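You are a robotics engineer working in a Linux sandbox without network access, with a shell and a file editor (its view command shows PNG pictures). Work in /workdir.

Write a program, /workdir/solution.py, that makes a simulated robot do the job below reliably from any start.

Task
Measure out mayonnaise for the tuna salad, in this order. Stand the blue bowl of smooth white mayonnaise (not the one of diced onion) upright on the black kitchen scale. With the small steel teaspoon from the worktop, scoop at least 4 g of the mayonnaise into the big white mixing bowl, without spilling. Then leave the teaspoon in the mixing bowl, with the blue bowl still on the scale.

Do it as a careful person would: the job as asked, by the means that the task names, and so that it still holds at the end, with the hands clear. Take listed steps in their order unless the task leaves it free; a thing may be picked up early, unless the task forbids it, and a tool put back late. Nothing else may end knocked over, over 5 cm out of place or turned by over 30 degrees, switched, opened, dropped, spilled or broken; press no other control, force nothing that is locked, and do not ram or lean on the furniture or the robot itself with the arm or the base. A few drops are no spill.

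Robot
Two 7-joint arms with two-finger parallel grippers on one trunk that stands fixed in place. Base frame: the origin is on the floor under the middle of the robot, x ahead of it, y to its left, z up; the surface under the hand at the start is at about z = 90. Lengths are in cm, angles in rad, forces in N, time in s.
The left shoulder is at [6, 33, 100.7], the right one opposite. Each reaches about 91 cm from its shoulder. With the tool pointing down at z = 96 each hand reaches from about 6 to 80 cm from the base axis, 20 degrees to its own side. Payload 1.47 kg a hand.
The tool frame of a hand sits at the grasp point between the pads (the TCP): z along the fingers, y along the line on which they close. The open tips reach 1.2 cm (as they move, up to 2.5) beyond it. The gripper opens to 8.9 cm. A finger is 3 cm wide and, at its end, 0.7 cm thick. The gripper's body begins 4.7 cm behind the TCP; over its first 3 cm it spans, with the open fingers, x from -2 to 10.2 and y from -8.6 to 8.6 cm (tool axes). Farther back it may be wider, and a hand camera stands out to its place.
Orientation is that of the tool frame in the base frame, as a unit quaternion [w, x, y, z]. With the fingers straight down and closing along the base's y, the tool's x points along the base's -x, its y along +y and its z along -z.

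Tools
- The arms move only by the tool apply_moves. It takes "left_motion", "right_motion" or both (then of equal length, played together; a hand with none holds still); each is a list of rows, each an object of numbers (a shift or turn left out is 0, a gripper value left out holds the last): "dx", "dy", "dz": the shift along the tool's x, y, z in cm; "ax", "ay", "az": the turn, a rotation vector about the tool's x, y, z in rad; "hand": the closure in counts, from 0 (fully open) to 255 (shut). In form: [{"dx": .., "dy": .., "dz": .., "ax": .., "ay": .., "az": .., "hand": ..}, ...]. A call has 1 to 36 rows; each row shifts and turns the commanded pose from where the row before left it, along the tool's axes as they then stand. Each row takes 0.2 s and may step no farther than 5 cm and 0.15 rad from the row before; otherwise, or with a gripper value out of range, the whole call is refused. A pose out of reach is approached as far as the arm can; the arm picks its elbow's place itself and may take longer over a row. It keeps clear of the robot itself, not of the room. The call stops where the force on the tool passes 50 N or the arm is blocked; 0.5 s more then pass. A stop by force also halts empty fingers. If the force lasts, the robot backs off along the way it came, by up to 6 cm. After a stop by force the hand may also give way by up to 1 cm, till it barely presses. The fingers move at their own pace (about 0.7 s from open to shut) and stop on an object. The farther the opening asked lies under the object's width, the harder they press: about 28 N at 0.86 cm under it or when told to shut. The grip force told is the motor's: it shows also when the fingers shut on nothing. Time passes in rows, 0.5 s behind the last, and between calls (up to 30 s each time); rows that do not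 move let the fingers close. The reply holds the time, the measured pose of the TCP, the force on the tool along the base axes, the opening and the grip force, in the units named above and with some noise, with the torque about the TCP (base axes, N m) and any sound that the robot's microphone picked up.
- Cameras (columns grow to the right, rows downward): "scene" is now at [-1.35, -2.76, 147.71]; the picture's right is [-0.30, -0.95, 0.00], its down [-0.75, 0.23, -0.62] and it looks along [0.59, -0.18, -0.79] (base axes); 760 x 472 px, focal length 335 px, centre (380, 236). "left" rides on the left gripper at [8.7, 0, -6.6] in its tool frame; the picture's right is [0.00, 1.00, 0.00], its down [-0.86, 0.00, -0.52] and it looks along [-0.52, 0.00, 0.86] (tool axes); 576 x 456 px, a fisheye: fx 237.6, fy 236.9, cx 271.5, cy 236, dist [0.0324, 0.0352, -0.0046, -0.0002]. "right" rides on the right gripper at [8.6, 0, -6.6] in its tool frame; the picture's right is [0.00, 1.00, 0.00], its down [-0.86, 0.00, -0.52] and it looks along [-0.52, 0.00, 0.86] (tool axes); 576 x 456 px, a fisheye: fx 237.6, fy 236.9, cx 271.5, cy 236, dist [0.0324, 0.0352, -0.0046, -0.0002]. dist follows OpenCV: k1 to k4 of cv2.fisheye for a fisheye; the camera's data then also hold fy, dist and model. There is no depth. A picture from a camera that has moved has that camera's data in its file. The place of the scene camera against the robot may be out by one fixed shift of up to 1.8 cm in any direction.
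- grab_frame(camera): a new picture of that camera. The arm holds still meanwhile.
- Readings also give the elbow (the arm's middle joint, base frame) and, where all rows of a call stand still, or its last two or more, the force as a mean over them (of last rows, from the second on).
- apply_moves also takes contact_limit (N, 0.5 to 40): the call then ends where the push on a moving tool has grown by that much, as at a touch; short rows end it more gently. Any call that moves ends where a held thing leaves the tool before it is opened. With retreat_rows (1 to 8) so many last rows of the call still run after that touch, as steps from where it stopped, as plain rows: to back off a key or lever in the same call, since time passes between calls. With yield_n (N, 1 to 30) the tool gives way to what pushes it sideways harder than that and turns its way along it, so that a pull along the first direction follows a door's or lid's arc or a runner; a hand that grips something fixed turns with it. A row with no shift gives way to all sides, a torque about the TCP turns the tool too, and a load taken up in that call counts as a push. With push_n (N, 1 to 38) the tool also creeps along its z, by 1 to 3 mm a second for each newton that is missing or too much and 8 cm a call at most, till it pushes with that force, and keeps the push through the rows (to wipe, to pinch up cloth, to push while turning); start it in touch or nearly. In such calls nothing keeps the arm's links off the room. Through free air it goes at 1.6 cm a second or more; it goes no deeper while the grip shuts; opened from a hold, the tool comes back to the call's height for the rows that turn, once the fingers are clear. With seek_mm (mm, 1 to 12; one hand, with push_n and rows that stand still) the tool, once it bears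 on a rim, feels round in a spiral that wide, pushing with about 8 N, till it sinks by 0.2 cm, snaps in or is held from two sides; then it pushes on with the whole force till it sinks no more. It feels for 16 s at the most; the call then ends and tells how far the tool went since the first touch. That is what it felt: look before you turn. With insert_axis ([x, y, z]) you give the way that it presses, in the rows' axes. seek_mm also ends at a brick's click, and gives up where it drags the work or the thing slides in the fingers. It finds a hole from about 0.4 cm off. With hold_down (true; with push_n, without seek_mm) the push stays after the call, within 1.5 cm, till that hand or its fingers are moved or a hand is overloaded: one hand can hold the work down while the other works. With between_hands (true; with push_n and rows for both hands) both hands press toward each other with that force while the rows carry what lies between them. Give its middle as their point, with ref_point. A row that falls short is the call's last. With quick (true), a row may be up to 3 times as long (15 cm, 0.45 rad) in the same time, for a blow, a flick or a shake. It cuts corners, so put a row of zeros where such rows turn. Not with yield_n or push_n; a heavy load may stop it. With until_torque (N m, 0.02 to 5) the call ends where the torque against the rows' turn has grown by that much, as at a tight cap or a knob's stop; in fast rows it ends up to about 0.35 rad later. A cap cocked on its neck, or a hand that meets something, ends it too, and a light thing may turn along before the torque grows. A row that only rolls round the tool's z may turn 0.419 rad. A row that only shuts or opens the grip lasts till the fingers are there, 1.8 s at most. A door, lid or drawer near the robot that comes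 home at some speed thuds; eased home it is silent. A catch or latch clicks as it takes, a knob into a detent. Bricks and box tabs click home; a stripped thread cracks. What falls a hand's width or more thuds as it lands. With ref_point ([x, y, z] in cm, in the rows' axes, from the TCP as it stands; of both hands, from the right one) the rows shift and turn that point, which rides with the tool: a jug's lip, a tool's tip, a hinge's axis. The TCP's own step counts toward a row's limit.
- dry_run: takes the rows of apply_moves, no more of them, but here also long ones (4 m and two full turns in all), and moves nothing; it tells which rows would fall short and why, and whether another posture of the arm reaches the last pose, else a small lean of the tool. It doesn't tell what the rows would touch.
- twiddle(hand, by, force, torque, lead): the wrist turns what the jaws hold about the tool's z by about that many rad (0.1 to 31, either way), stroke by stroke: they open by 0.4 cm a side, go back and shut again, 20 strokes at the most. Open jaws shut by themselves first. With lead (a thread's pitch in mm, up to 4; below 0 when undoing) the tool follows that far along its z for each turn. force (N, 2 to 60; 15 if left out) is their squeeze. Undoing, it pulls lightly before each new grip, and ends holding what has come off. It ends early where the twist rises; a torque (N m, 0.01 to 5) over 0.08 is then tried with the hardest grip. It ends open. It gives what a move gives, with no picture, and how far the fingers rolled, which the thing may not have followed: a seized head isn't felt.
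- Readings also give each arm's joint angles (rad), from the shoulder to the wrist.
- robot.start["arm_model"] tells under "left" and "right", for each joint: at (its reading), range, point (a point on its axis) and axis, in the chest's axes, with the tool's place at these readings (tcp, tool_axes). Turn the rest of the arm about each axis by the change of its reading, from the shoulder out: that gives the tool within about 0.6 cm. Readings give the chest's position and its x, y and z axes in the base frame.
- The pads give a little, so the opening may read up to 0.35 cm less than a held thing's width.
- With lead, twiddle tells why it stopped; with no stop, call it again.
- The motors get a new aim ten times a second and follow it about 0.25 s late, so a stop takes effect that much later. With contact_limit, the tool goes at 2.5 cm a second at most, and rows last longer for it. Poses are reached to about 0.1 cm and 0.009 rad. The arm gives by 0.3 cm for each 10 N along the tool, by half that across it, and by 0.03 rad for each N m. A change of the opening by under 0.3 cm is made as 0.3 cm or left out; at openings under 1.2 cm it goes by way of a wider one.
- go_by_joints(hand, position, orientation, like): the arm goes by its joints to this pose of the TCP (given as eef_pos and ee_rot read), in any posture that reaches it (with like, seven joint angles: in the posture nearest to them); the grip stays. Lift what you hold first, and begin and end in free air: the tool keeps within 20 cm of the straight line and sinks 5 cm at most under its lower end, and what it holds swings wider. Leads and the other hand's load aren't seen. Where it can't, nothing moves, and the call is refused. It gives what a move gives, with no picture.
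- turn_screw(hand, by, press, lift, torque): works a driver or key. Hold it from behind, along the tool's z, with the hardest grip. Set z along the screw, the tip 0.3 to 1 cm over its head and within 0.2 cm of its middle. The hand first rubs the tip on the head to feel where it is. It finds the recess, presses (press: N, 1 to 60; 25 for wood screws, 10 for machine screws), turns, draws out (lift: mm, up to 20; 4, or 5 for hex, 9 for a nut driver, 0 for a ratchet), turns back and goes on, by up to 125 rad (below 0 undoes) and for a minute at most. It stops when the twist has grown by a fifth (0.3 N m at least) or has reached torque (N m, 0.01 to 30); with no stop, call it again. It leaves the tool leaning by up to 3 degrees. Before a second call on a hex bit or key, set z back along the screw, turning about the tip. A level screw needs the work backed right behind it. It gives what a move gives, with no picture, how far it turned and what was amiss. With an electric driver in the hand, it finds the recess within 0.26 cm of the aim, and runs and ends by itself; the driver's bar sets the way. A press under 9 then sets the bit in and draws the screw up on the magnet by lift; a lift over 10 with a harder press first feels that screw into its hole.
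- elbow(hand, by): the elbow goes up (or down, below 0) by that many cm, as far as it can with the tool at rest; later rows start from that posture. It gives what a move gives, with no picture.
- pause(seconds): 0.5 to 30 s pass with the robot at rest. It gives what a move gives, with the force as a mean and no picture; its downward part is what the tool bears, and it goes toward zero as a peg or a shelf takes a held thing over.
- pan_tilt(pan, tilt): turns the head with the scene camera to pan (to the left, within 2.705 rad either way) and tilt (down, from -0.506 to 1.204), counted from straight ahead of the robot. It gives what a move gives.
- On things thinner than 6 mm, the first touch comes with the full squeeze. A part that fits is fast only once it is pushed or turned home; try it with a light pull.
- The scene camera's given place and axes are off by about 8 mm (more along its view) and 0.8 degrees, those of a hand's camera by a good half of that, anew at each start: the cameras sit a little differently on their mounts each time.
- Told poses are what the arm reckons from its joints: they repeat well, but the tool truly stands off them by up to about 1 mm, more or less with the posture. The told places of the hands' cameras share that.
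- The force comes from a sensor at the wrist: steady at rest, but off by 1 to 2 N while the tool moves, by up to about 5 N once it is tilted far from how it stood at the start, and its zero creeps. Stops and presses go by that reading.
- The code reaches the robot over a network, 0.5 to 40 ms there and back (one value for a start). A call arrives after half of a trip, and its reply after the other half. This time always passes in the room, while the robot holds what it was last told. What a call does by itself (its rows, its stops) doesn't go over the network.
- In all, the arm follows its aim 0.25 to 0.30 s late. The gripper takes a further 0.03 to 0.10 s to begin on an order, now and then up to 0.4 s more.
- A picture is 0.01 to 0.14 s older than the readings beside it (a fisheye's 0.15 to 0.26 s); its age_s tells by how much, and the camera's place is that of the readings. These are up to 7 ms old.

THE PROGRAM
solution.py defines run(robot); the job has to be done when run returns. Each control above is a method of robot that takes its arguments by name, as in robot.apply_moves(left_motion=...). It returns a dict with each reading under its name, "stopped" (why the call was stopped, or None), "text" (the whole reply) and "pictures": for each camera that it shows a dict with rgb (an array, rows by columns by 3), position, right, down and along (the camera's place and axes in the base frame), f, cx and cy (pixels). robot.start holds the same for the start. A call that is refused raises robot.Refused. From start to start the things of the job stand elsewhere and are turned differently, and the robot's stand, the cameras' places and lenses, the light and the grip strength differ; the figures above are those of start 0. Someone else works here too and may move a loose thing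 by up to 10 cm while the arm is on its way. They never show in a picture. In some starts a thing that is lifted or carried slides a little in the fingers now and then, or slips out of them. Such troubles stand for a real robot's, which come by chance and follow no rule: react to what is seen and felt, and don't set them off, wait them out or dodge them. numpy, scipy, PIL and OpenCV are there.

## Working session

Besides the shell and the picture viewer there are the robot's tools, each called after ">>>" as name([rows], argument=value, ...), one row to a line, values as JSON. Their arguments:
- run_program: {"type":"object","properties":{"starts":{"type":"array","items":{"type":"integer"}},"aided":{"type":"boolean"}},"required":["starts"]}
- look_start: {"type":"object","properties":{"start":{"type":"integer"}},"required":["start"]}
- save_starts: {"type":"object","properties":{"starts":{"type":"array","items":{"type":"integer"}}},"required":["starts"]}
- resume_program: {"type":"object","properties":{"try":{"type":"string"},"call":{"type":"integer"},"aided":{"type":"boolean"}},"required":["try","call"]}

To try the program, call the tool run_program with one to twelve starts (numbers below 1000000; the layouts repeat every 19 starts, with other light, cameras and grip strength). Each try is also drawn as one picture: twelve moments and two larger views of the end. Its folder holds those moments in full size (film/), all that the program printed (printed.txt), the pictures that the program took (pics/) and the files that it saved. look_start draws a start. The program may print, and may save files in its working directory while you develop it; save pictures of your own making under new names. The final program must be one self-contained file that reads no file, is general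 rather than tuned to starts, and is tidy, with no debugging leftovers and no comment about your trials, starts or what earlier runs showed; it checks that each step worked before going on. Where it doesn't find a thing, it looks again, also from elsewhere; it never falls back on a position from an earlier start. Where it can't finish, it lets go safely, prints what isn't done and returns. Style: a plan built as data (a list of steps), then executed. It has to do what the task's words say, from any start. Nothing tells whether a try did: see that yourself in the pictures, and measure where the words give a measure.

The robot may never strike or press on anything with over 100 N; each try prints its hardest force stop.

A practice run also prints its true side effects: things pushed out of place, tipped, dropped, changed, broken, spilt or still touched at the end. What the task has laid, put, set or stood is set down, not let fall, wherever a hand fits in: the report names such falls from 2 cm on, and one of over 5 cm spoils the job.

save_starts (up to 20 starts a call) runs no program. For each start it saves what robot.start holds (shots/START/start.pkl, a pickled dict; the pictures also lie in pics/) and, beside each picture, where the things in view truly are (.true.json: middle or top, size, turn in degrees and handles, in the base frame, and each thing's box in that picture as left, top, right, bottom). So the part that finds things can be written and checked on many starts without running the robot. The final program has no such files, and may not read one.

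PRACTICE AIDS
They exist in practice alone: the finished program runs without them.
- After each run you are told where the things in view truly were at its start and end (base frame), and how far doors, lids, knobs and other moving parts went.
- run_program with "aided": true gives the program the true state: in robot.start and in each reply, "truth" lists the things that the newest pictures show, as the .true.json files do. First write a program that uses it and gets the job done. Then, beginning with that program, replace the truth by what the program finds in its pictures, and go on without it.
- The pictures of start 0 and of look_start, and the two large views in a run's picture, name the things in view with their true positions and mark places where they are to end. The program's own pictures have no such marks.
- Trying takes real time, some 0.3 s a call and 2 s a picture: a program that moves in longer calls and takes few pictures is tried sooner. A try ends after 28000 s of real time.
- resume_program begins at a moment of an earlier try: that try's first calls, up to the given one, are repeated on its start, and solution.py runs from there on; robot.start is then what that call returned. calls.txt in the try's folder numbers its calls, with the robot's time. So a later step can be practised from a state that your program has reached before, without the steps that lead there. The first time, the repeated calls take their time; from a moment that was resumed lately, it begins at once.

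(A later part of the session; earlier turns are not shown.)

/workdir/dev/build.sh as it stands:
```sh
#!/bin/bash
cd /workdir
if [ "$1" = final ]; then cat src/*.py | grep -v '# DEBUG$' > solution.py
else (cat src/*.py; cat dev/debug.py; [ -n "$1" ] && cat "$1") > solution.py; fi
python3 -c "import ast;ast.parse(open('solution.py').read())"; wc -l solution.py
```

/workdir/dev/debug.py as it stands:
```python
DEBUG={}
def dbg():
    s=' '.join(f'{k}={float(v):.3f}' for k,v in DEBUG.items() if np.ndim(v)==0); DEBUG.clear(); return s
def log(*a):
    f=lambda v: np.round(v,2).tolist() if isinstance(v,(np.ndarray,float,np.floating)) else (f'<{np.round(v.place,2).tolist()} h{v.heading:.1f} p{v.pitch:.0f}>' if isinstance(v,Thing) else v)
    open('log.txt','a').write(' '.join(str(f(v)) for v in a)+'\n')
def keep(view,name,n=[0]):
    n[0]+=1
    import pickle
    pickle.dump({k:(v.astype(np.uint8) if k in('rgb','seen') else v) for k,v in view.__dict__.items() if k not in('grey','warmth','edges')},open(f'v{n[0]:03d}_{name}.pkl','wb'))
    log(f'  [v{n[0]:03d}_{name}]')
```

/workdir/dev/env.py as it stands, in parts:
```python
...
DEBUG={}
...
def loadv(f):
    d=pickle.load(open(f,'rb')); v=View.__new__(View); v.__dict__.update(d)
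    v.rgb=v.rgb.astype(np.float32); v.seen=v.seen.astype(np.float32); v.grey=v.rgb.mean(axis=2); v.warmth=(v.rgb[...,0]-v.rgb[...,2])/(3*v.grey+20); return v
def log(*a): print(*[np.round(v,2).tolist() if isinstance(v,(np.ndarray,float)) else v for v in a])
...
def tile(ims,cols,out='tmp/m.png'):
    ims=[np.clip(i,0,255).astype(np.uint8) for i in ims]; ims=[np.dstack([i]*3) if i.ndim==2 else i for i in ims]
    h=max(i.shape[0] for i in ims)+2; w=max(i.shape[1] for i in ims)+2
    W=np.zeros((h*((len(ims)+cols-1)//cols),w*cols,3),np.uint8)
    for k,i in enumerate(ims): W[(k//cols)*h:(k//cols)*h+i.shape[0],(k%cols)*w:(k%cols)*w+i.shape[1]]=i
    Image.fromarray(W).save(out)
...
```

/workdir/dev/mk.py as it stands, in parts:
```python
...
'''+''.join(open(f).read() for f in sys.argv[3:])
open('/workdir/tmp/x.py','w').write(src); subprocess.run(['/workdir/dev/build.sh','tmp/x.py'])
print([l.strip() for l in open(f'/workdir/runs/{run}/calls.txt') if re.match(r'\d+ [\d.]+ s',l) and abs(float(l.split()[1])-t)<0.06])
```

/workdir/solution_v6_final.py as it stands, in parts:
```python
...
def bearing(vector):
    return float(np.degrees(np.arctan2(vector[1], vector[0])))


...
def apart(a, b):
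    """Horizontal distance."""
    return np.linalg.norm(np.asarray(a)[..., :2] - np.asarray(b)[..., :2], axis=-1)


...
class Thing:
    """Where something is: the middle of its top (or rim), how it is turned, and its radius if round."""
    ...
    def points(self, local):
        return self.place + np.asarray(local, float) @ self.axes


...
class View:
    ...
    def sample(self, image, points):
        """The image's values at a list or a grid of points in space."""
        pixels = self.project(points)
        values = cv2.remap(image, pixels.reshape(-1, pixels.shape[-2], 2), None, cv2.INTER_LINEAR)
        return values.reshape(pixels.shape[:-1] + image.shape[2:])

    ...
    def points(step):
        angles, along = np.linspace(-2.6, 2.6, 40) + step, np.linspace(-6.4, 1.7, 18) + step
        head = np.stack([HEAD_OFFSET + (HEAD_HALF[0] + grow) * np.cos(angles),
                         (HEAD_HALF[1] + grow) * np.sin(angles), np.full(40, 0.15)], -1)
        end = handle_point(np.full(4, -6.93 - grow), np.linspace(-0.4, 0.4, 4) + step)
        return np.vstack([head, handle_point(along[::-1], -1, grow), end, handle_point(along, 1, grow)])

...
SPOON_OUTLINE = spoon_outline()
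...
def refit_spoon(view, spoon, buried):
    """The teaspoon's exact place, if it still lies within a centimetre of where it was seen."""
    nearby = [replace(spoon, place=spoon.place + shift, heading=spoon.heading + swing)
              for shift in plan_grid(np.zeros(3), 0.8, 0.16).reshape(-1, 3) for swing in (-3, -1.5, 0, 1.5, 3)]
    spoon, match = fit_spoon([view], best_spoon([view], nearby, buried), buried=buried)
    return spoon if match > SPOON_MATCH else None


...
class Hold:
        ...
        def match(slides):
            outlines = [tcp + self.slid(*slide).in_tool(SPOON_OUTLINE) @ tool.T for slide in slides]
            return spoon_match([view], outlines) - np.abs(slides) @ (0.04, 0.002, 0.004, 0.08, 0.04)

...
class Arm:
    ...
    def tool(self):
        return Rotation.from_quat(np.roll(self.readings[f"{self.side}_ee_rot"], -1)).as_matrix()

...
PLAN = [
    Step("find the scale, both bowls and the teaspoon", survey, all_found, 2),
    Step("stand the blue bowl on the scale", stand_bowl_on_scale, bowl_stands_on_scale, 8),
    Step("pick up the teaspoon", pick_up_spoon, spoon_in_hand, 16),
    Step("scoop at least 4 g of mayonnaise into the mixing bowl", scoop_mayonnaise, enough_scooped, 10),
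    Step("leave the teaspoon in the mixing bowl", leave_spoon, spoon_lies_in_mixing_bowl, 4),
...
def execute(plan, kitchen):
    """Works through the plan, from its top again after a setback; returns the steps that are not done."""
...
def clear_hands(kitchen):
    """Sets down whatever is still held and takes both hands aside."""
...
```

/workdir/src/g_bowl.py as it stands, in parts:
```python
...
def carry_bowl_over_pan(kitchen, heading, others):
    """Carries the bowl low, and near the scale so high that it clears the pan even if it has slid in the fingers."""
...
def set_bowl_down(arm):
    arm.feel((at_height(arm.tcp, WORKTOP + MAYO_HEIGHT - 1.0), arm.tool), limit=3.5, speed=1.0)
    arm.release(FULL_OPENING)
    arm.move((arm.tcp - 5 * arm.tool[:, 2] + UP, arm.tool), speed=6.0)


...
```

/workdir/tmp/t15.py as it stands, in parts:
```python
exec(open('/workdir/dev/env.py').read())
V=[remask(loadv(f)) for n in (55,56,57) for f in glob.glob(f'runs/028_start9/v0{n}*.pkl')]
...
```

>>> resume_program(try="041_start55", call=30)

```text
start 55: the program crashed; ended at 50 s after 3 calls; force stops 0; side effects: none; picture: runs/043_start55/film.png
truly, at the start (base frame, cm): mayonnaise bowl middle [79.4, -13.5, 92.3], turned -90.0 degrees; kitchen scale pan top [55.8, -4.0, 91.8], turned -90.0 degrees; teaspoon middle [52.1, 20.7, 90.7], turned -67.0 degrees; mixing bowl middle [49.1, -35.4, 95.0], turned -95.0 degrees; kitchen scale middle [54.0, -4.0, 90.9], turned -90.0 degrees; kitchen scale tare button middle [45.4, -9.5, 91.9], slid to -0.0 (shut 0.0, open 0.2); gherkin piece middle [73.4, 1.3, 93.1], turned 54.0 degrees; gherkin piece middle [72.9, -0.9, 92.9], turned -108.0 degrees; gherkin bowl middle [73.5, -0.7, 92.0], turned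 -90.0 degrees; gherkin piece middle [74.5, -1.9, 92.6], turned -119.0 degrees; gherkin piece middle [75.4, -1.9, 93.2], turned -114.0 degrees; chilli sauce dish middle [79.2, -0.6, 95.7], turned -90.0 degrees; anchovy fillet middle [72.4, -7.4, 91.4], turned -90.0 degrees; anchovy fillet middle [71.5, -9.1, 91.2], turned -91.0 degrees; anchovy fillet middle [73.4, -7.2, 91.1], turned -90.0 degrees; anchovy fillet middle [73.7, -6.7, 91.0], turned -86.0 degrees
truly, at the end (base frame, cm): mayonnaise bowl middle [60.1, -7.1, 94.1], turned -90.0 degrees; kitchen scale pan top [55.8, -4.0, 91.8], turned -90.0 degrees; teaspoon middle [52.1, 20.7, 90.7], turned -67.0 degrees; mixing bowl middle [49.1, -35.4, 95.0], turned -95.0 degrees; kitchen scale middle [54.0, -4.0, 90.9], turned -90.0 degrees; kitchen scale tare button middle [45.4, -9.5, 91.9], slid to -0.0 (shut 0.0, open 0.2); anchovy fillet middle [70.1, -7.5, 91.3], turned -97.0 degrees; gherkin piece middle [71.3, 0.1, 92.7], turned 34.0 degrees; gherkin piece middle [71.4, -0.8, 92.0], turned -87.0 degrees; gherkin piece middle [71.8, -2.1, 92.2], turned -56.0 degrees; anchovy fillet middle [71.5, -9.1, 91.2], turned -91.0 degrees; gherkin piece middle [72.7, -2.9, 92.9], turned -19.0 degrees; anchovy fillet middle [72.4, -7.4, 91.4], turned -90.0 degrees; gherkin piece middle [72.2, 0.6, 92.7], turned 126.0 degrees; gherkin piece middle [72.4, -0.9, 91.9], turned -96.0 degrees; gherkin piece middle [72.9, -0.9, 92.9], turned -108.0 degrees
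truly, parts that move: kitchen scale tare button slides from 0 (shut) to 2 (open) mm: -0 at the start, -0 to -0 on the way, -0 at the end
Traceback (most recent call last):
  File "solution.py", line 1688, in run
    carry_bowl_over_pan(kitchen,bearing(arm.tool[:,2]),others)
    ~~~~~~~~~~~~~~~~~~~^^^^^^^^^^^^^^^^^^^^^^^^^^^^^^^^^^^^^^^
  File "solution.py", line 1197, in carry_bowl_over_pan
    arm.move(*[(tcp + shift, tool) for shift in way], speed=10.0)
    ~~~~~~~~^^^^^^^^^^^^^^^^^^^^^^^^^^^^^^^^^^^^^^^^^^^^^^^^^^^^^
  File "solution.py", line 830, in move
    stopped = self.play(self.rows(poses, speed, turn_rate))
  File "solution.py", line 823, in play
    stopped = self.call("apply_moves", **{f"{self.side}_motion": rows[first:first + 36]}, **options)
  File "solution.py", line 799, in call
    raise Trouble(f"the {name} slipped out of the fingers")
<run_path>.Trouble: the blue bowl slipped out of the fingers
```

```bash
cd /workdir && python3 - <<'EOF'
s=open('tmp/x.py').read()
i=s.index("    carry_bowl_over_pan(kitchen"); j=s.index("DISHES=")
s=s[:i]+'''    try:
        carry_bowl_over_pan(kitchen,bearing(arm.tool[:,2]),others)
        set_bowl_down(arm)
    except Trouble as t: print(t)
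    not_done = execute(PLAN, kitchen)
    clear_hands(kitchen)
    print([s.goal for s in not_done],kitchen.weights,kitchen.grams_given)
'''+s[j:]
open('tmp/x.py','w').write(s)
EOF
dev/build.sh tmp/x.py
```

```text
1695 solution.py
```

>>> resume_program(try="041_start55", call=30)

```text
start 55: the program ran to its end; ended at 530 s after 307 calls; force stops 0; side effects: spilled 7 ml or g; something was spilt; picture: runs/044_start55/film.png
truly, at the start (base frame, cm): mayonnaise bowl middle [79.4, -13.5, 92.3], turned -90.0 degrees; kitchen scale pan top [55.8, -4.0, 91.8], turned -90.0 degrees; teaspoon middle [52.1, 20.7, 90.7], turned -67.0 degrees; mixing bowl middle [49.1, -35.4, 95.0], turned -95.0 degrees; kitchen scale middle [54.0, -4.0, 90.9], turned -90.0 degrees; kitchen scale tare button middle [45.4, -9.5, 91.9], slid to -0.0 (shut 0.0, open 0.2); gherkin piece middle [73.4, 1.3, 93.1], turned 54.0 degrees; gherkin piece middle [72.9, -0.9, 92.9], turned -108.0 degrees; gherkin bowl middle [73.5, -0.7, 92.0], turned -90.0 degrees; gherkin piece middle [74.5, -1.9, 92.6], turned -119.0 degrees; gherkin piece middle [75.4, -1.9, 93.2], turned -114.0 degrees; chilli sauce dish middle [79.2, -0.6, 95.7], turned -90.0 degrees; anchovy fillet middle [72.4, -7.4, 91.4], turned -90.0 degrees; anchovy fillet middle [71.5, -9.1, 91.2], turned -91.0 degrees; anchovy fillet middle [73.4, -7.2, 91.1], turned -90.0 degrees; anchovy fillet middle [73.7, -6.7, 91.0], turned -86.0 degrees
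truly, at the end (base frame, cm): mayonnaise bowl middle [55.7, -4.0, 94.1], turned -89.0 degrees; kitchen scale pan top [55.8, -4.0, 91.8], turned -90.0 degrees; teaspoon middle [50.4, -4.2, 92.5], turned -89.0 degrees; mixing bowl middle [49.1, -35.4, 95.0], turned -95.0 degrees
truly, parts that move: kitchen scale tare button slides from 0 (shut) to 2 (open) mm: -0 at the start, -0 to -0 on the way, -0 at the end; top left unit drawer slides from 0 (shut) to 475 (open) mm: 0 at the start, 0 to 0 on the way, 0 at the end
While trying to scoop at least 4 g of mayonnaise into the mixing bowl: the teaspoon slipped out of the fingers.
While trying to scoop at least 4 g of mayonnaise into the mixing bowl: the teaspoon has to be picked up again.
While trying to scoop at least 4 g of mayonnaise into the mixing bowl: the teaspoon slipped out of the fingers.
While trying to scoop at least 4 g of mayonnaise into the mixing bowl: the teaspoon has to be picked up again.
While trying to pick up the teaspoon: the fingers cannot get at the teaspoon.
While trying to pick up the teaspoon: the teaspoon is no longer where it was.
While trying to pick up the teaspoon: the fingers cannot get at the teaspoon.
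While trying to pick up the teaspoon: the fingers cannot get at the teaspoon.
While trying to pick up the teaspoon: the fingers cannot get at the teaspoon.
While trying to pick up the teaspoon: the fingers cannot get at the teaspoon.
While trying to pick up the teaspoon: the fingers missed the teaspoon.
While trying to pick up the teaspoon: the fingers cannot get at the teaspoon.
While trying to pick up the teaspoon: the fingers cannot get at the teaspoon.
While trying to pick up the teaspoon: the fingers cannot get at the teaspoon.
While trying to pick up the teaspoon: the fingers cannot get at the teaspoon.
While trying to pick up the teaspoon: the teaspoon is no longer where it was.
While trying to pick up the teaspoon: the fingers missed the teaspoon.
While trying to pick up the teaspoon: the fingers cannot get at the teaspoon.
['pick up the teaspoon', 'scoop at least 4 g of mayonnaise into the mixing bowl', 'leave the teaspoon in the mixing bowl', 'have the blue bowl still on the scale'] [212, 212, 212, 205] 0.0
```

```bash
cd /workdir && dev/build.sh final && cmp solution.py solution_v6_final.py && echo restored
```

```text
1636 solution.py
restored
```

```bash
cd /workdir; grep -n "hold \|weight \|slipped\|v0[0-9][0-9]" runs/044_start55/log.txt | head -90 | cut -c1-150; sed -n '/^def turn(/,/^class View/p' solution.py | head -90
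```

```text
4:  [v001_right]
22:  [v002_right]
26:weight 212 best3=0.976 gap3=0.290
32:  [v003_left]
35:  [v004_left]
38:  [v005_left]
44:  [v006_left]
49:  [v007_left]
54:  [v008_left]
55:   hold [-0.0, 0.0, -1.2, 0.0, 0.24] 0.57 0.34 [4.72, 0.01, 8.22] 45.22
58:TROUBLE the teaspoon slipped out of the fingers
63:  [v009_left]
66:  [v010_left]
69:  [v011_left]
77:  [v012_right]
81:weight 212 best3=0.978 gap3=0.297
87:  [v013_left]
90:  [v014_left]
93:  [v015_left]
99:  [v016_left]
104:  [v017_left]
109:  [v018_left]
110:   hold [0.1, 0.0, -1.5, -0.1, 0.18] 0.6 0.46 [4.83, 0.1, 8.46] 45.02
113:  [v019_left]
114:   hold [-0.05, 0.0, 0.0, 0.0, 0.0] 0.53 0.52 [4.8, 0.1, 8.42] 45.02
117:weight 212 best3=0.925 gap3=0.220
120:  [v020_left]
121:   hold [-0.0, -0.6, 0.3, -0.05, -0.03] 0.54 0.51 [4.83, 0.08, 8.39] 44.42
124:weight None best3=0.745 gap3=0.004 best2=0.116 gap2=0.018
128:  [v021_left]
129:   hold [0.05, 1.2, -0.3, 0.0, 0.03] 0.63 0.61 [4.73, 0.1, 8.55] 45.62
131:weight 205 best3=0.898 gap3=0.126
134:TROUBLE the teaspoon slipped out of the fingers
138:  [v022_left]
141:  [v023_left]
144:  [v024_left]
152:  [v025_right]
156:weight 236 best3=0.965 gap3=0.159
162:  [v026_left]
165:  [v027_left]
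168:  [v028_left]
175:  [v029_left]
178:  [v030_left]
181:  [v031_left]
188:  [v032_left]
193:  [v033_left]
200:  [v034_left]
203:  [v035_left]
206:  [v036_left]
213:  [v037_left]
216:  [v038_left]
219:  [v039_left]
226:  [v040_left]
229:  [v041_left]
232:  [v042_left]
239:  [v043_left]
242:  [v044_left]
245:  [v045_left]
252:  [v046_left]
255:  [v047_left]
258:  [v048_left]
265:  [v049_left]
270:  [v050_left]
279:  [v051_left]
282:  [v052_left]
285:  [v053_left]
292:  [v054_left]
295:  [v055_left]
298:  [v056_left]
305:  [v057_left]
308:  [v058_left]
311:  [v059_left]
318:  [v060_left]
321:  [v061_left]
324:  [v062_left]
331:  [v063_left]
334:  [v064_left]
337:  [v065_left]
344:  [v066_left]
349:  [v067_left]
356:  [v068_left]
359:  [v069_left]
362:  [v070_left]
369:  [v071_left]
374:  [v072_left]
383:  [v073_left]
386:  [v074_left]
389:  [v075_left]
def turn(axis, degrees):
    return Rotation.from_euler(axis, degrees, degrees=True).as_matrix()


def aim(heading, lean=0.0):
    """Tool axes: the camera's side faces `heading`, the fingers lean that way from straight down."""
    return turn("z", heading) @ turn("y", -lean) @ np.diag([1.0, -1.0, -1.0])


def towards(heading):
    return np.array([np.cos(np.radians(heading)), np.sin(np.radians(heading)), 0.0])


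def bearing(vector):
    return float(np.degrees(np.arctan2(vector[1], vector[0])))


def wrap(degrees):
    return (degrees + 180.0) % 360.0 - 180.0


def at_height(point, z):
    return np.array([point[0], point[1], z], float)


def apart(a, b):
    """Horizontal distance."""
    return np.linalg.norm(np.asarray(a)[..., :2] - np.asarray(b)[..., :2], axis=-1)


def angle_between(axes_a, axes_b):
    return float(np.degrees(Rotation.from_matrix(axes_a.T @ axes_b).magnitude()))


def ellipse(half_x, half_y, count=72):
    angles = np.linspace(0, 2 * np.pi, count, endpoint=False)
    return np.stack([half_x * np.cos(angles), half_y * np.sin(angles), np.zeros(count)], -1)


def rectangle(half_x, half_y, count=16, share=0.85):
    """Points along the four sides, short of the corners."""
    run = np.linspace(-share, share, count)
    return np.array([point for s in (-1, 1) for t in run
                     for point in ((s * half_x, t * half_y, 0), (t * half_x, s * half_y, 0))])


def climb(score, start, steps, rounds=5):
    """Pattern search for the nearest maximum; the steps halve each round, and a step of 0 fixes its value."""
    best, steps = np.array(start, float), np.array(steps, float)
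    moves = np.array([move for move in product(*[(-1, 0, 1) if step else (0,) for step in steps])
                      if 0 < np.abs(move).sum() <= 2])
    value = score(best)
    for _ in range(rounds):
        for _ in range(12):
            values = [score(best + move * steps) for move in moves]
            if max(values) <= value + 1e-9:
                break
            best, value = best + moves[int(np.argmax(values))] * steps, max(values)
        steps /= 2
    return best, value


@dataclass
class Thing:
    """Where something is: the middle of its top (or rim), how it is turned, and its radius if round."""
    place: np.ndarray
    heading: float = 0.0
    pitch: float = 0.0
    roll: float = 0.0
    radius: float = 0.0

    @property
    def axes(self):
        (c, s, _), (run, rise, _), (flat, tilt, _) = towards(self.heading), towards(self.pitch), towards(self.roll)
        side, up = np.array([-s, c, 0]), np.array([-c * rise, -s * rise, run])
        return np.array([[c * run, s * run, rise], flat * side + tilt * up, flat * up - tilt * side])

    def points(self, local):
        return self.place + np.asarray(local, float) @ self.axes


# ---------------------------------------------------------------------------- pictures

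class View:
```

View /workdir/runs/044_start55/film.png

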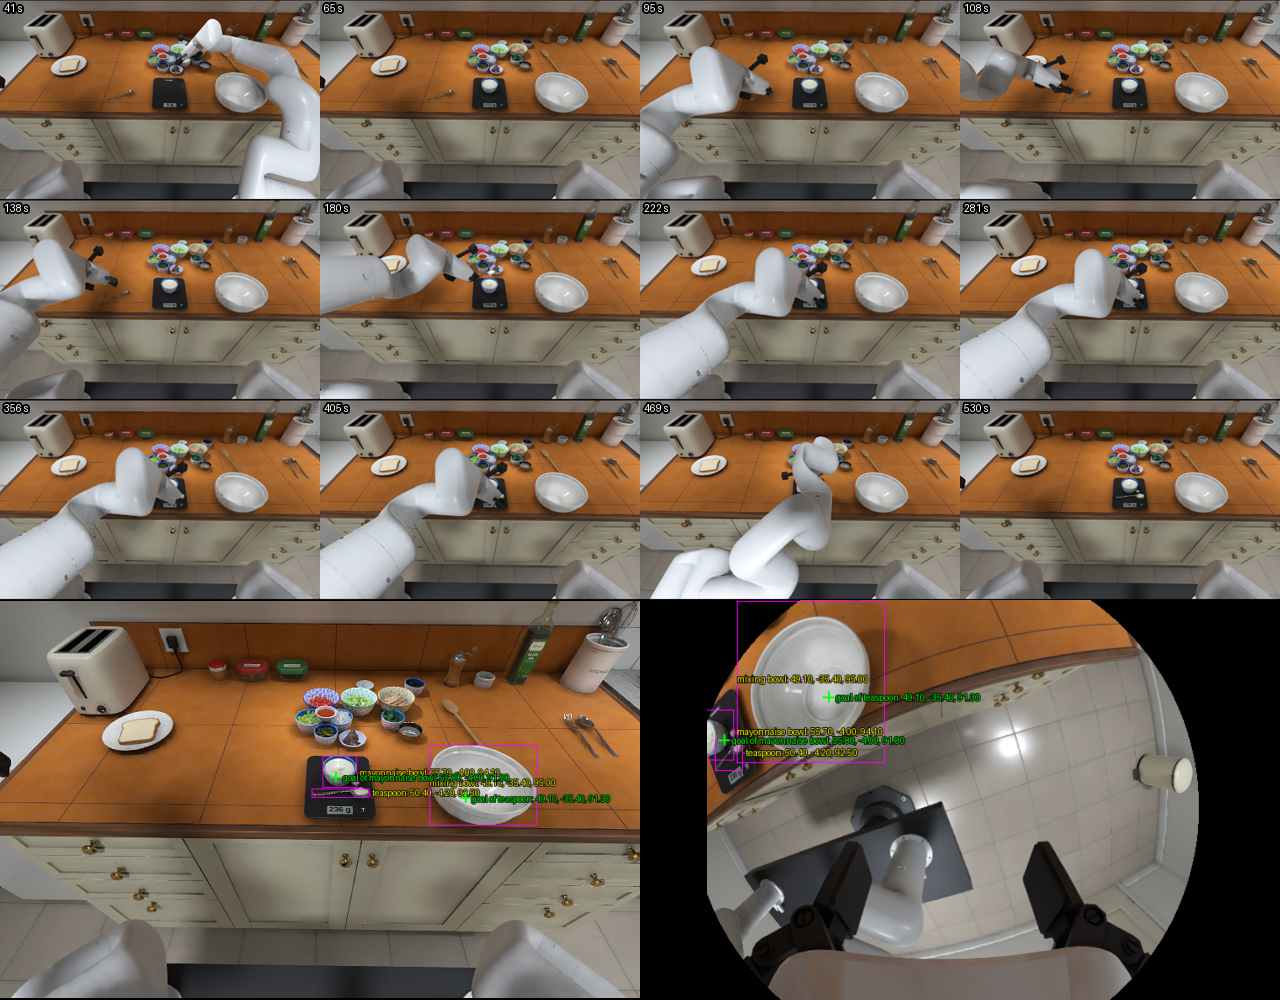

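```bash
cd /workdir; cmp solution.py solution_v6_final.py && echo same; sed -n 128,200p runs/044_start55/log.txt | cut -c1-190; echo ...; sed -n 258,280p runs/044_start55/log.txt | cut -c1-190; sed -n '/^class Surroundings/,/^def spoon_still_there/p' solution.py; cat > tmp/z44.py <<'EOF'
exec(open('/workdir/dev/env.py').read())
ims=[]
for n in (21,26,27,28,32,33,50,89):
    v=loadv(glob.glob(f'runs/044_start55/v{n:03d}_*.pkl')[0]); c=v.rgb.astype(np.uint8).copy(); cv2.putText(c,str(n),(3,20),0,0.7,(255,0,0),2); ims.append(c[:400,60:500])
tile(ims,4,'tmp/z44.png')
EOF
python3 tmp/z44.py
```

```text
same
  [v021_left]
   hold [0.05, 1.2, -0.3, 0.0, 0.03] 0.63 0.61 [4.73, 0.1, 8.55] 45.62
spot scale <[53.8, -3.85, 91.8] h-0.4 p0> score=0.661 edge=1.114
weight 205 best3=0.898 gap3=0.126
182.3 left apply_moves [49.59, -2.41, 105.04] F [-0.2, -0.8, -1.0] w 0.0 q [0.12, -0.13, 0.49, 2.2, 0.88, 0.5, -1.12] el [6.0, 31.0, 130.0] stopped in row 5 (left hand): the held thing left 
183.6 left apply_moves [49.59, -2.44, 105.06] F [-0.2, -0.7, -1.0] w 8.88 q [0.12, -0.13, 0.49, 2.2, 0.88, 0.5, -1.13] el [6.0, 31.0, 130.0]  
TROUBLE the teaspoon slipped out of the fingers
184.4 left apply_moves [49.59, -2.43, 105.06] F [-0.2, -0.7, -1.0] w 8.88 q [0.12, -0.13, 0.49, 2.2, 0.88, 0.5, -1.13] el [6.0, 31.0, 130.0]  
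185.8 left apply_moves [47.69, -3.09, 105.55] F [0.2, -0.8, -0.9] w 8.88 q [-0.04, -0.2, 0.73, 2.2, 0.28, 0.5, -0.2] el [4.0, 29.0, 130.0]  
186.8 left pause [47.71, -3.1, 105.54] F [0.2, -0.8, -1.0] w 8.88 q [-0.04, -0.2, 0.73, 2.2, 0.28, 0.5, -0.21] el [4.0, 29.0, 130.0]  
  [v022_left]
188.2 left apply_moves [49.9, 5.73, 105.64] F [0.1, -0.9, -0.4] w 8.88 q [-0.06, -0.32, 0.59, 2.31, 0.36, 0.51, -0.26] el [1.0, 30.0, 130.0]  
189.3 left pause [49.9, 5.75, 105.62] F [0.1, -0.7, -0.4] w 8.88 q [-0.06, -0.32, 0.59, 2.31, 0.36, 0.51, -0.26] el [1.0, 30.0, 130.0]  
  [v023_left]
191.1 left apply_moves [39.19, -6.68, 105.64] F [-0.1, -0.6, -0.7] w 8.88 q [0.14, -0.34, 0.69, 2.29, 0.43, 0.54, -0.3] el [-0.0, 31.0, 130.0]  
192.1 left pause [39.19, -6.69, 105.64] F [0.0, -0.6, -0.8] w 8.88 q [0.14, -0.34, 0.69, 2.29, 0.43, 0.54, -0.3] el [-0.0, 31.0, 130.0]  
  [v024_left]
find spoon <[50.52, -3.92, 92.6] h-88.5 p0> like=0.655 next=0.402 rank=0.000 pitch=3.010 z=92.134
spot mixing bowl <[49.35, -34.85, 100.0] h0.0 p0> score=0.545 second=0.151 edge=1.597
TROUBLE the teaspoon has to be picked up again
199.9 left apply_moves [39.22, -6.72, 113.06] F [-0.2, -0.9, -1.3] w 8.88 q [0.1, -0.39, 0.66, 2.11, 0.4, 0.76, -0.28] el [-2.0, 31.0, 129.0]  
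202.4 left go_by_joints [28.11, 48.02, 120.02] F [0.2, 0.1, -0.3] w 8.88 q [-0.69, -0.8, 0.01, 2.09, 0.09, 1.61, -0.32] el [-7.0, 22.0, 125.0]  
205.9 right apply_moves [49.2, -6.59, 105.54] F [0.0, 0.2, 0.2] w 8.88 q [-0.49, -0.53, 0.94, 2.3, 0.78, 0.65, -0.55] el [-3.0, -24.0, 128.0]  
206.9 right pause [49.21, -6.61, 105.56] F [0.0, 0.3, 0.3] w 8.88 q [-0.49, -0.53, 0.94, 2.3, 0.78, 0.65, -0.55] el [-3.0, -24.0, 128.0]  
  [v025_right]
spot scale <[53.95, -3.75, 91.8] h0.4 p0> score=0.618 edge=1.344
spot blue bowl <[55.57, -3.81, 96.5] h0.0 p0> score=0.158 grain=0.027 bright=176.062 blue=0.229 second=0.003 edge=0.106
spot scale <[53.95, -3.75, 91.8] h0.4 p0> score=0.631 edge=1.344
weight 236 best3=0.965 gap3=0.159
208.6 right apply_moves [49.29, -6.67, 113.0] F [-0.2, 0.4, 0.1] w 8.88 q [-0.52, -0.57, 0.85, 2.13, 0.7, 0.87, -0.49] el [-3.0, -23.0, 127.0]  
210.4 right go_by_joints [24.97, -50.04, 119.99] F [-0.3, 0.1, 0.2] w 8.88 q [-0.83, -0.83, -0.01, 2.09, 0.11, 1.64, -0.46] el [-6.0, -20.0, 124.0]  
212.0 left apply_moves [28.02, 48.0, 120.0] F [0.2, -0.2, -0.2] w 8.88 q [-0.69, -0.81, 0.01, 2.09, 0.09, 1.61, -0.32] el [-8.0, 22.0, 125.0]  
215.5 left apply_moves [46.09, -0.64, 105.74] F [-0.1, -0.8, -0.5] w 8.88 q [-0.36, -0.45, 0.97, 2.25, 0.7, 0.61, -0.49] el [-2.0, 25.0, 128.0]  
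216.6 left pause [46.14, -0.63, 105.76] F [0.1, -0.9, -0.6] w 8.88 q [-0.36, -0.44, 0.97, 2.25, 0.69, 0.61, -0.49] el [-2.0, 25.0, 128.0]  
  [v026_left]
218.0 left apply_moves [48.44, 8.52, 105.57] F [-0.1, -0.9, -0.6] w 8.88 q [-0.38, -0.53, 0.82, 2.36, 0.72, 0.64, -0.52] el [-4.0, 25.0, 128.0]  
219.0 left pause [48.43, 8.47, 105.58] F [-0.1, -1.1, -0.5] w 8.88 q [-0.38, -0.53, 0.82, 2.36, 0.72, 0.64, -0.52] el [-4.0, 25.0, 128.0]  
  [v027_left]
220.8 left apply_moves [38.04, -4.23, 105.58] F [-0.1, -1.0, -0.6] w 8.88 q [-0.15, -0.59, 0.89, 2.34, 0.8, 0.69, -0.57] el [-7.0, 27.0, 127.0]  
221.8 left pause [38.05, -4.22, 105.58] F [-0.1, -1.0, -0.6] w 8.88 q [-0.15, -0.59, 0.89, 2.34, 0.8, 0.69, -0.57] el [-7.0, 27.0, 127.0]  
  [v028_left]
find spoon <[50.6, -3.99, 92.6] h-89.2 p0> like=0.714 next=0.251 rank=0.000 pitch=2.654 z=92.238
upside False [0.75, 0.7200000286102295]
TROUBLE the fingers cannot get at the teaspoon
231.4 left apply_moves [38.05, -4.22, 105.58] F [-0.1, -0.9, -0.6] w 8.88 q [-0.15, -0.59, 0.89, 2.34, 0.8, 0.69, -0.57] el [-7.0, 27.0, 127.0]  
232.8 left apply_moves [46.53, -0.49, 105.59] F [0.0, -0.8, -0.9] w 8.88 q [-0.39, -0.44, 0.99, 2.24, 0.69, 0.62, -0.49] el [-1.0, 25.0, 129.0]  
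233.8 left pause [46.5, -0.5, 105.59] F [0.0, -1.1, -0.9] w 8.88 q [-0.39, -0.44, 0.99, 2.24, 0.7, 0.62, -0.49] el [-2.0, 25.0, 128.0]  
  [v029_left]
235.2 left apply_moves [48.5, 8.37, 105.59] F [0.3, -0.8, -0.7] w 8.88 q [-0.38, -0.53, 0.81, 2.36, 0.72, 0.63, -0.52] el [-3.0, 25.0, 128.0]  
236.2 left pause [48.49, 8.34, 105.61] F [0.1, -1.0, -0.7] w 8.88 q [-0.38, -0.53, 0.82, 2.35, 0.71, 0.63, -0.52] el [-3.0, 25.0, 128.0]  
  [v030_left]
238.0 left apply_moves [38.05, -4.35, 105.65] F [-0.1, -0.8, -0.9] w 8.88 q [-0.15, -0.59, 0.89, 2.34, 0.8, 0.68, -0.56] el [-7.0, 27.0, 127.0]  
239.1 left pause [38.08, -4.31, 105.63] F [-0.1, -0.8, -1.1] w 8.88 q [-0.15, -0.58, 0.89, 2.34, 0.8, 0.68, -0.56] el [-7.0, 27.0, 127.0]  
  [v031_left]
find spoon <[50.47, -4.03, 92.6] h-88.2 p0> like=0.690 next=0.136 rank=0.000 pitch=2.359 z=92.211
upside False [0.7300000190734863, 0.7099999785423279]
turn spoon Pinch(along=-4.5, lean=np.float64(20.0), flip=180) [59.47, 15.97, 92.2] [np.float64(109.49236931609249), 135.0]
249.5 left apply_moves [38.16, -4.29, 105.64] F [-0.2, -1.0, -0.8] w 1.96 q [-0.14, -0.58, 0.89, 2.34, 0.8, 0.68, -0.57] el [-6.0, 27.0, 127.0]  
254.1 left apply_moves [50.26, 1.08, 98.21] F [0.0, 0.4, 0.2] w 1.96 q [-1.58, -1.07, 1.58, 1.33, 0.74, 1.75, 1.76] el [12.0, 7.0, 115.0]  
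255.1 left pause [50.26, 1.09, 98.24] F [0.1, 0.4, 0.0] w 1.96 q [-1.58, -1.07, 1.58, 1.33, 0.74, 1.75, 1.76] el [12.0, 7.0, 115.0]  
  [v032_left]
refit <[50.39, -3.91, 92.6] h-87.8 p0> 7.5 match=0.575
pinch Pinch(along=-4.5, lean=np.float64(20.0), flip=180) 0.57
257.4 left apply_moves [50.26, 1.06, 94.7] F [-0.2, 0.6, 0.9] w 1.96 q [-1.55, -1.11, 1.6, 1.41, 0.77, 1.68, 1.75] el [11.0, 7.0, 113.0]  
258.4 left pause [50.26, 1.07, 94.7] F [0.0, 0.2, 0.3] w 1.96 q [-1.55, -1.11, 1.6, 1.41, 0.77, 1.68, 1.75] el [11.0, 7.0, 114.0]  
  [v033_left]
refit None None match=0.169
TROUBLE the teaspoon is no longer where it was
260.1 left apply_moves [50.2, 1.04, 104.99] F [0.1, 0.3, -0.1] w 1.96 q [-1.68, -0.99, 1.57, 1.12, 0.69, 1.91, 1.79] el [14.0, 9.0, 117.0]  
261.3 left apply_moves [50.21, 1.06, 105.0] F [-0.1, 0.4, -0.2] w 8.83 q [-1.68, -0.99, 1.57, 1.12, 0.69, 1.91, 1.79] el [14.0, 9.0, 117.0]  
265.5 left apply_moves [46.34, -0.54, 105.61] F [-0.1, -1.1, -0.7] w 8.83 q [-0.42, -0.47, 1.01, 2.24, 0.73, 0.63, -0.52] el [-2.0, 25.0, 128.0]  
266.5 left pause [46.34, -0.54, 105.64] F [-0.1, -1.0, -0.5] w 8.83 q [-0.42, -0.47, 1.01, 2.24, 0.73, 0.63, -0.52] el [-2.0, 25.0, 128.0]  
  [v034_left]
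...
  [v048_left]
find spoon <[50.44, -4.02, 92.6] h-87.5 p0> like=0.707 next=0.248 rank=0.000 pitch=2.113 z=92.255
upside False [0.75, 0.699999988079071]
turn spoon Pinch(along=-4.5, lean=np.float64(0.0), flip=0) [59.94, 15.98, 92.2] [np.float64(-70.0326045854211), -25.0]
356.1 left apply_moves [38.12, -4.22, 105.59] F [0.1, -0.7, -0.8] w 2.05 q [-0.21, -0.62, 0.93, 2.33, 0.86, 0.72, -0.61] el [-7.0, 26.0, 126.0]  
358.5 left apply_moves [50.23, 0.48, 97.87] F [-0.1, 0.0, -0.2] w 2.05 q [-0.27, 0.48, 1.12, 1.67, -0.45, 1.28, -0.59] el [22.0, 33.0, 126.0]  
359.5 left pause [50.2, 0.48, 97.89] F [0.1, 0.1, -0.3] w 2.05 q [-0.28, 0.48, 1.12, 1.67, -0.45, 1.28, -0.59] el [22.0, 33.0, 126.0]  
  [v049_left]
refit <[50.48, -4.02, 92.6] h-89.4 p0> -2.5 match=0.771
pinch Pinch(along=-4.5, lean=np.float64(0.0), flip=0) -4.11
362.4 left apply_moves [50.41, 0.5, 98.94] F [-0.1, 0.0, -0.1] w 2.05 q [-0.27, 0.48, 1.12, 1.64, -0.44, 1.31, -0.64] el [22.0, 33.0, 126.0]  
363.4 left pause [50.41, 0.49, 98.97] F [-0.3, 0.0, -0.2] w 2.05 q [-0.27, 0.48, 1.12, 1.64, -0.44, 1.31, -0.64] el [22.0, 33.0, 126.0]  
  [v050_left]
refit <[50.48, -4.02, 92.6] h-89.4 p0> -5.0 match=0.805
364.5 left apply_moves [50.41, 0.49, 98.97] F [-0.2, 0.0, -0.1] w 0.0 q [-0.27, 0.48, 1.12, 1.64, -0.44, 1.31, -0.64] el [22.0, 33.0, 126.0]  
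365.7 left apply_moves [50.41, 0.49, 98.97] F [-0.2, 0.0, -0.1] w 2.69 q [-0.27, 0.48, 1.12, 1.64, -0.44, 1.31, -0.64] el [22.0, 33.0, 126.0]  
TROUBLE the fingers missed the teaspoon
366.9 left apply_moves [50.44, 0.57, 104.95] F [0.1, 0.5, -0.3] w 2.69 q [-0.23, 0.45, 1.12, 1.48, -0.4, 1.46, -0.67] el [22.0, 32.0, 126.0]  
368.0 left apply_moves [50.43, 0.5, 105.02] F [-0.3, 0.1, -0.3] w 8.88 q [-0.23, 0.45, 1.12, 1.48, -0.4, 1.46, -0.66] el [22.0, 32.0, 126.0]  
370.4 left apply_moves [46.4, -0.64, 105.57] F [-0.2, -0.9, -0.9] w 8.88 q [-0.46, -0.49, 1.04, 2.24, 0.77, 0.65, -0.54] el [-2.0, 24.0, 128.0]  
371.4 left pause [46.41, -0.65, 105.57] F [-0.2, -0.8, -0.9] w 8.88 q [-0.46, -0.49, 1.04, 2.23, 0.77, 0.65, -0.54] el [-2.0, 24.0, 128.0]  
  [v051_left]
372.8 left apply_moves [48.36, 8.36, 105.63] F [0.2, -1.1, -0.6] w 8.88 q [-0.46, -0.58, 0.87, 2.35, 0.8, 0.68, -0.57] el [-4.0, 24.0, 127.0]  
class Surroundings:
    """A plan of the worktop round the spoon: how far each place is from other things and from the edge."""

    def __init__(self, kitchen, views):
        self.kitchen, self.cell, spoon = kitchen, 0.5, kitchen.things[SPOON]
        self.grid = plan_grid(at_height(spoon.place, WORKTOP), 60.0, self.cell)
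        seen = np.array([view.sample(view.seen, self.grid) > 0.9 for view in views])
        bare = (seen & np.array([view.sample(view.foreign(), self.grid) < 0.65 for view in views])).any(axis=0)
        for point in spoon.points(handle_point(np.arange(-7.0, 7.0))):
            bare |= apart(self.grid, point) < 2.2
        bare = ndimage.binary_opening(ndimage.binary_closing(bare), iterations=2)
        bare &= kitchen.surface(self.grid, 0) == WORKTOP
        worktop = np.zeros(bare.shape, np.uint8)
        if bare.any():
            cv2.fillConvexPoly(worktop, cv2.convexHull(cv2.findNonZero(bare.astype(np.uint8))), 1)
        strange = (worktop > 0) & seen.any(axis=0) & ~bare & (kitchen.surface(self.grid, 3.0) == WORKTOP)
        self.from_strange = ndimage.distance_transform_edt(~ndimage.binary_opening(strange, iterations=4)) * self.cell
        self.from_anything = ndimage.distance_transform_edt(bare) * self.cell

    def admit(self, tcp, tool):
        """Whether the spoon's hand can get to a pose and stays clear of everything there."""
        arm = self.kitchen.spoon_arm
        hand, body = (tcp + points(SPOON_OPENING) @ tool.T for points in (hand_points, body_points))
        cells = (hand - self.grid[0, 0]).T[:2] / self.cell
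        room = ndimage.map_coordinates(self.from_strange, cells, order=1, mode="nearest")
        return ((body[:, 2] > self.kitchen.surface(body, 0.8)).all()
                and ((hand[:, 2] > WORKTOP + 8) | (room > 1.5)).all()
                and arm.reaches(tcp, tool) and arm.reaches(tcp + 3.5 * UP, tool))

    def free_spot(self, near, shoulder):
        """The nearest place in easy reach where the spoon can be turned right round, or None."""
        awkward = np.maximum(np.abs(apart(self.grid, shoulder) - 52) - 7, 0)
        best = peak(np.minimum(self.from_anything, 11.5) - 0.1 * apart(self.grid, near) - 0.5 * awkward)
        return self.grid[best] if self.from_anything[best] > 7 and awkward[best] < 6 else None


@dataclass
class Pinch:
    """A way to take the handle: where along it, with what lean, and whether the camera faces away from the head."""
    along: float
    lean: float
    flip: float = 0.0

    def plan(self, kitchen):
        """The tool's pose with the pads as far down beside the handle as the ground allows, and how far that is."""
        spoon = kitchen.things[SPOON]
        roll = np.radians(spoon.roll) if abs(spoon.roll) > STEADY_ROLL else 0.0
        rolled = Rotation.from_rotvec(roll * spoon.axes[0]).as_matrix()
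        tool = rolled @ aim(spoon.heading + self.flip, self.lean)
        tcp = spoon.points(handle_point(self.along)) - tool @ (-PAD_HALF * np.clip(self.lean / 20, -1, 1), 0, SHUT_TIP)
        fingers = tcp + np.vstack(finger_parts(0.8) + finger_parts(SPOON_OPENING)) @ tool.T
        depth = min(1.1, (fingers[:, 2] - kitchen.surface(fingers, 0.4)).min() - 0.08)
        return tcp - depth * rolled @ UP, tool, depth

    def possible(self, kitchen, surroundings):
        tcp, tool, depth = self.plan(kitchen)
        return depth > 0.45 and surroundings.admit(tcp, tool)


def spoon_still_there(kitchen):Traceback (most recent call last):
  File "/workdir/tmp/z44.py", line 4, in <module>
    v=loadv(glob.glob(f'runs/044_start55/v{n:03d}_*.pkl')[0]); c=v.rgb.astype(np.uint8).copy(); cv2.putText(c,str(n),(3,20),0,0.7,(255,0,0),2); ims.append(c[:400,60:500])
            ~~~~~~~~~~~~~~~~~~~~~~~~~~~~~~~~~~~~~~~~~~~~~^^^
IndexError: list index out of range
```

View /workdir/tmp/z44.png

```text
The path /workdir/tmp/z44.png does not exist. Please provide a valid path.
```

```bash
cd /workdir && sed -i 's/,50,89)/,50,75)/' tmp/z44.py && python3 tmp/z44.py && grep -n " 18[2-4]\.[0-9] s" runs/044_start55/calls.txt; head -3 runs/044_start55/calls.txt; sed -n '/^class View/,/^def edge_field/p' solution.py
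```

```text
125:125 182.3 s apply_moves
126:126 183.6 s apply_moves
127:127 183.7 s grab_frame
128:128 184.4 s apply_moves
1 3.2 s go_by_joints
2 4.2 s pause
3 4.3 s grab_frame
class View:
    """A picture with its camera. `shift` corrects the camera's place, along its own axes."""

    def __init__(self, picture, shift=(0.0, 0.0, 0.0)):
        self.rgb = np.asarray(picture["rgb"], np.float32)
        self.axes = np.array([picture["right"], picture["down"], picture["along"]], float)
        self.position = np.asarray(picture["position"], float) + np.asarray(shift) @ self.axes
        self.focal = np.array([picture["f"], picture.get("fy", picture["f"])], float)
        self.centre = np.array([picture["cx"], picture["cy"]], float)
        self.fisheye = picture["dist"] if picture.get("model") == "fisheye" else None
        self.grey = self.rgb.mean(axis=2)
        self.warmth = (self.rgb[..., 0] - self.rgb[..., 2]) / (3 * self.grey + 20)
        self.seen = np.ones(self.grey.shape, np.float32)
        if self.fisheye is not None:
            rows, columns = np.indices(self.grey.shape)
            self.seen[np.hypot(columns - self.centre[0], rows - self.centre[1]) > 1.17 * self.focal[0]] = 0

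    def project(self, points):
        local = (np.asarray(points, float) - self.position) @ self.axes.T
        if self.fisheye is None:
            scale = 1 / np.maximum(local[..., 2], 1e-3)
        else:
            off_axis = np.hypot(local[..., 0], local[..., 1]) + 1e-9
            angle = np.arctan2(off_axis, local[..., 2])
            scale = angle * np.polyval([*self.fisheye[::-1], 1.0], angle ** 2) / off_axis
        return (self.centre + self.focal * local[..., :2] * scale[..., None]).astype(np.float32)

    def sample(self, image, points):
        """The image's values at a list or a grid of points in space."""
        pixels = self.project(points)
        values = cv2.remap(image, pixels.reshape(-1, pixels.shape[-2], 2), None, cv2.INTER_LINEAR)
        return values.reshape(pixels.shape[:-1] + image.shape[2:])

    def hide(self, corners):
        """Marks what lies behind the convex body with these corners as not seen."""
        outline = cv2.convexHull(np.clip(self.project(corners), -4000, 4000).astype(np.int32))
        cv2.fillConvexPoly(self.seen, outline, 0)

    def foreign(self):
        """0 where the picture has the worktop's warm colour, up to 1 where it is grey or cold."""
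        warm = self.warmth[(self.warmth > 0.18) & (self.seen > 0)]
        usual = np.median(warm) if warm.size else 0.4
        return np.clip(1.15 - 1.3 * self.warmth / usual, 0, 1).astype(np.float32)

    def contrast(self, image, inner, outer):
        """Mean step of the image across an outline, given as pairs of points on its two sides."""
        pairs = np.stack([inner, outer])
        weight = self.sample(self.seen, pairs).min(axis=0)
        values = self.sample(image, pairs)
        return float((weight * (values[0] - values[1])).sum() / max(weight.sum(), 0.4 * len(weight)))

    @cached_property
    def edges(self):
        field = edge_field(self.rgb)
        return np.dstack([field.real, field.imag]) * self.seen[..., None]

    def follows(self, points, ahead):
        """How well the picture's edges run along an outline, from -1 to 1 for each of its points.

        `ahead` holds for each point one a little farther along the outline.
        """
        step = self.project(ahead) - self.project(points)
        doubled = 2 * np.arctan2(step[..., 1], step[..., 0])
        edges = self.sample(self.edges, points)
        return edges[..., 0] * np.cos(doubled) - edges[..., 1] * np.sin(doubled)


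def edge_field(rgb):
```

View /workdir/tmp/z44.png

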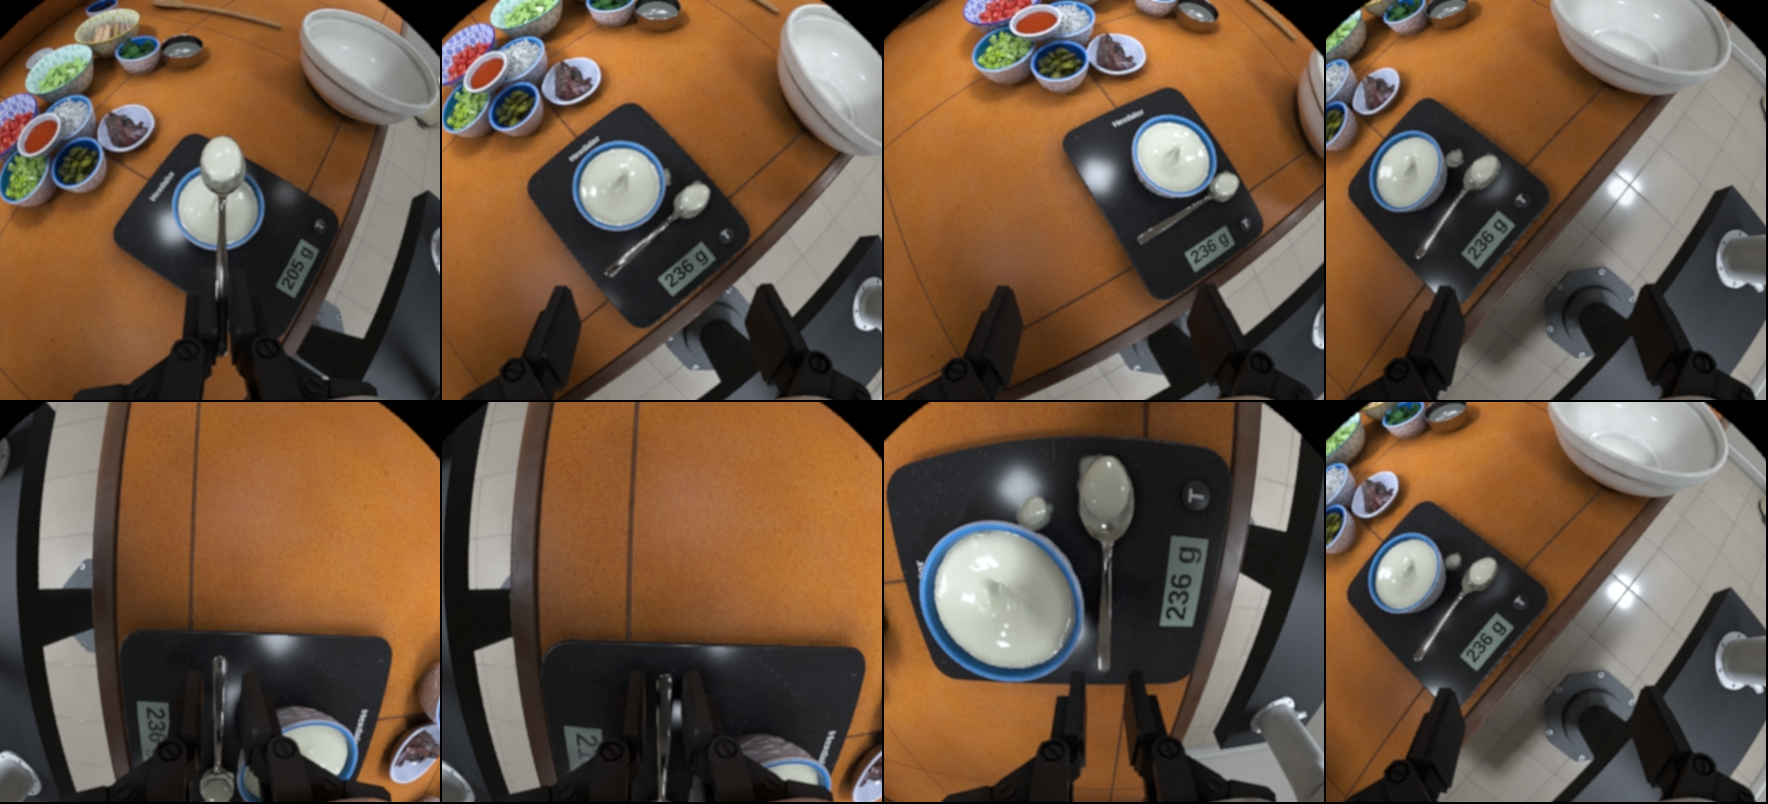

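```bash
cd /workdir && cat > dev/t17.py <<'EOF'
exec(open('/workdir/dev/env.py').read())
import re
for d in ['runs/044_start55']+sorted(glob.glob('runs/035_*')):
    last=None; view=None; out=[]
    for l in open(d+'/log.txt'):
        if m:=re.match(r'  \[(v\d+_\w+)\]',l): view=m[1]
        if l.startswith('refit') and last is not None:
            v=loadv(f'{d}/{view}.pkl'); seen=v.sample(v.seen,last.points(SPOON_OUTLINE[0,:40])).mean()
            s=f'{view[:4]}:{seen:.2f}'
            if seen<0.6:
                r=refit_spoon(v,last,True); s+=f'(handle {DEBUG.get("match",0):.2f} d{apart(r.place,last.place) if r else -1:.2f}; full {l.split("match=")[-1].strip()})'
            out.append(s)
        if m:=re.match(r'(?:find spoon|refit) <(\[.*?\]) h(\S+) p(\S+)>',l): last=Thing(np.array(json.loads(m[1])),float(m[2]),float(m[3]))
    print(d,' '.join(out))
EOF
python3 dev/t17.py; grep -n "DEBUG" src/h_spoon.py
```

```text
runs/044_start55 v006:1.00 v007:1.00 v016:1.00 v017:1.00 v032:0.67 v033:0.00(handle 0.70 d0.14; full 0.169) v049:1.00 v050:1.00 v066:0.70 v067:0.00(handle 0.70 d0.36; full 0.107) v071:1.00 v072:1.00
runs/035_start24 v016:0.83 v023:0.94 v024:1.00 v028:1.00 v029:1.00
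runs/035_start25 v013:1.00 v014:1.00 v018:1.00 v019:1.00
runs/035_start26 v020:1.00 v021:1.00
runs/035_start27 v013:1.00 v014:1.00 v018:1.00 v019:1.00
runs/035_start28 v013:0.90 v014:0.84 v018:0.84 v019:0.85 v023:1.00 v024:1.00 v025:1.00 v029:1.00 v030:1.00 v034:1.00 v035:1.00
runs/035_start29 v013:1.00 v014:1.00
runs/035_start30 v013:1.00 v014:1.00 v018:1.00 v025:1.00 v026:1.00 v027:1.00 v031:1.00 v032:1.00
68:    log('refit', spoon, spoon and spoon.roll, dbg())  # DEBUG
84:    log('pinch', pinch, depth)  # DEBUG
155:    log('turn spoon', pinch, spot, wrist)  # DEBUG
207:    log('upside', upside_down, flat and np.array(resting_matches(views, spoon)))  # DEBUG
```

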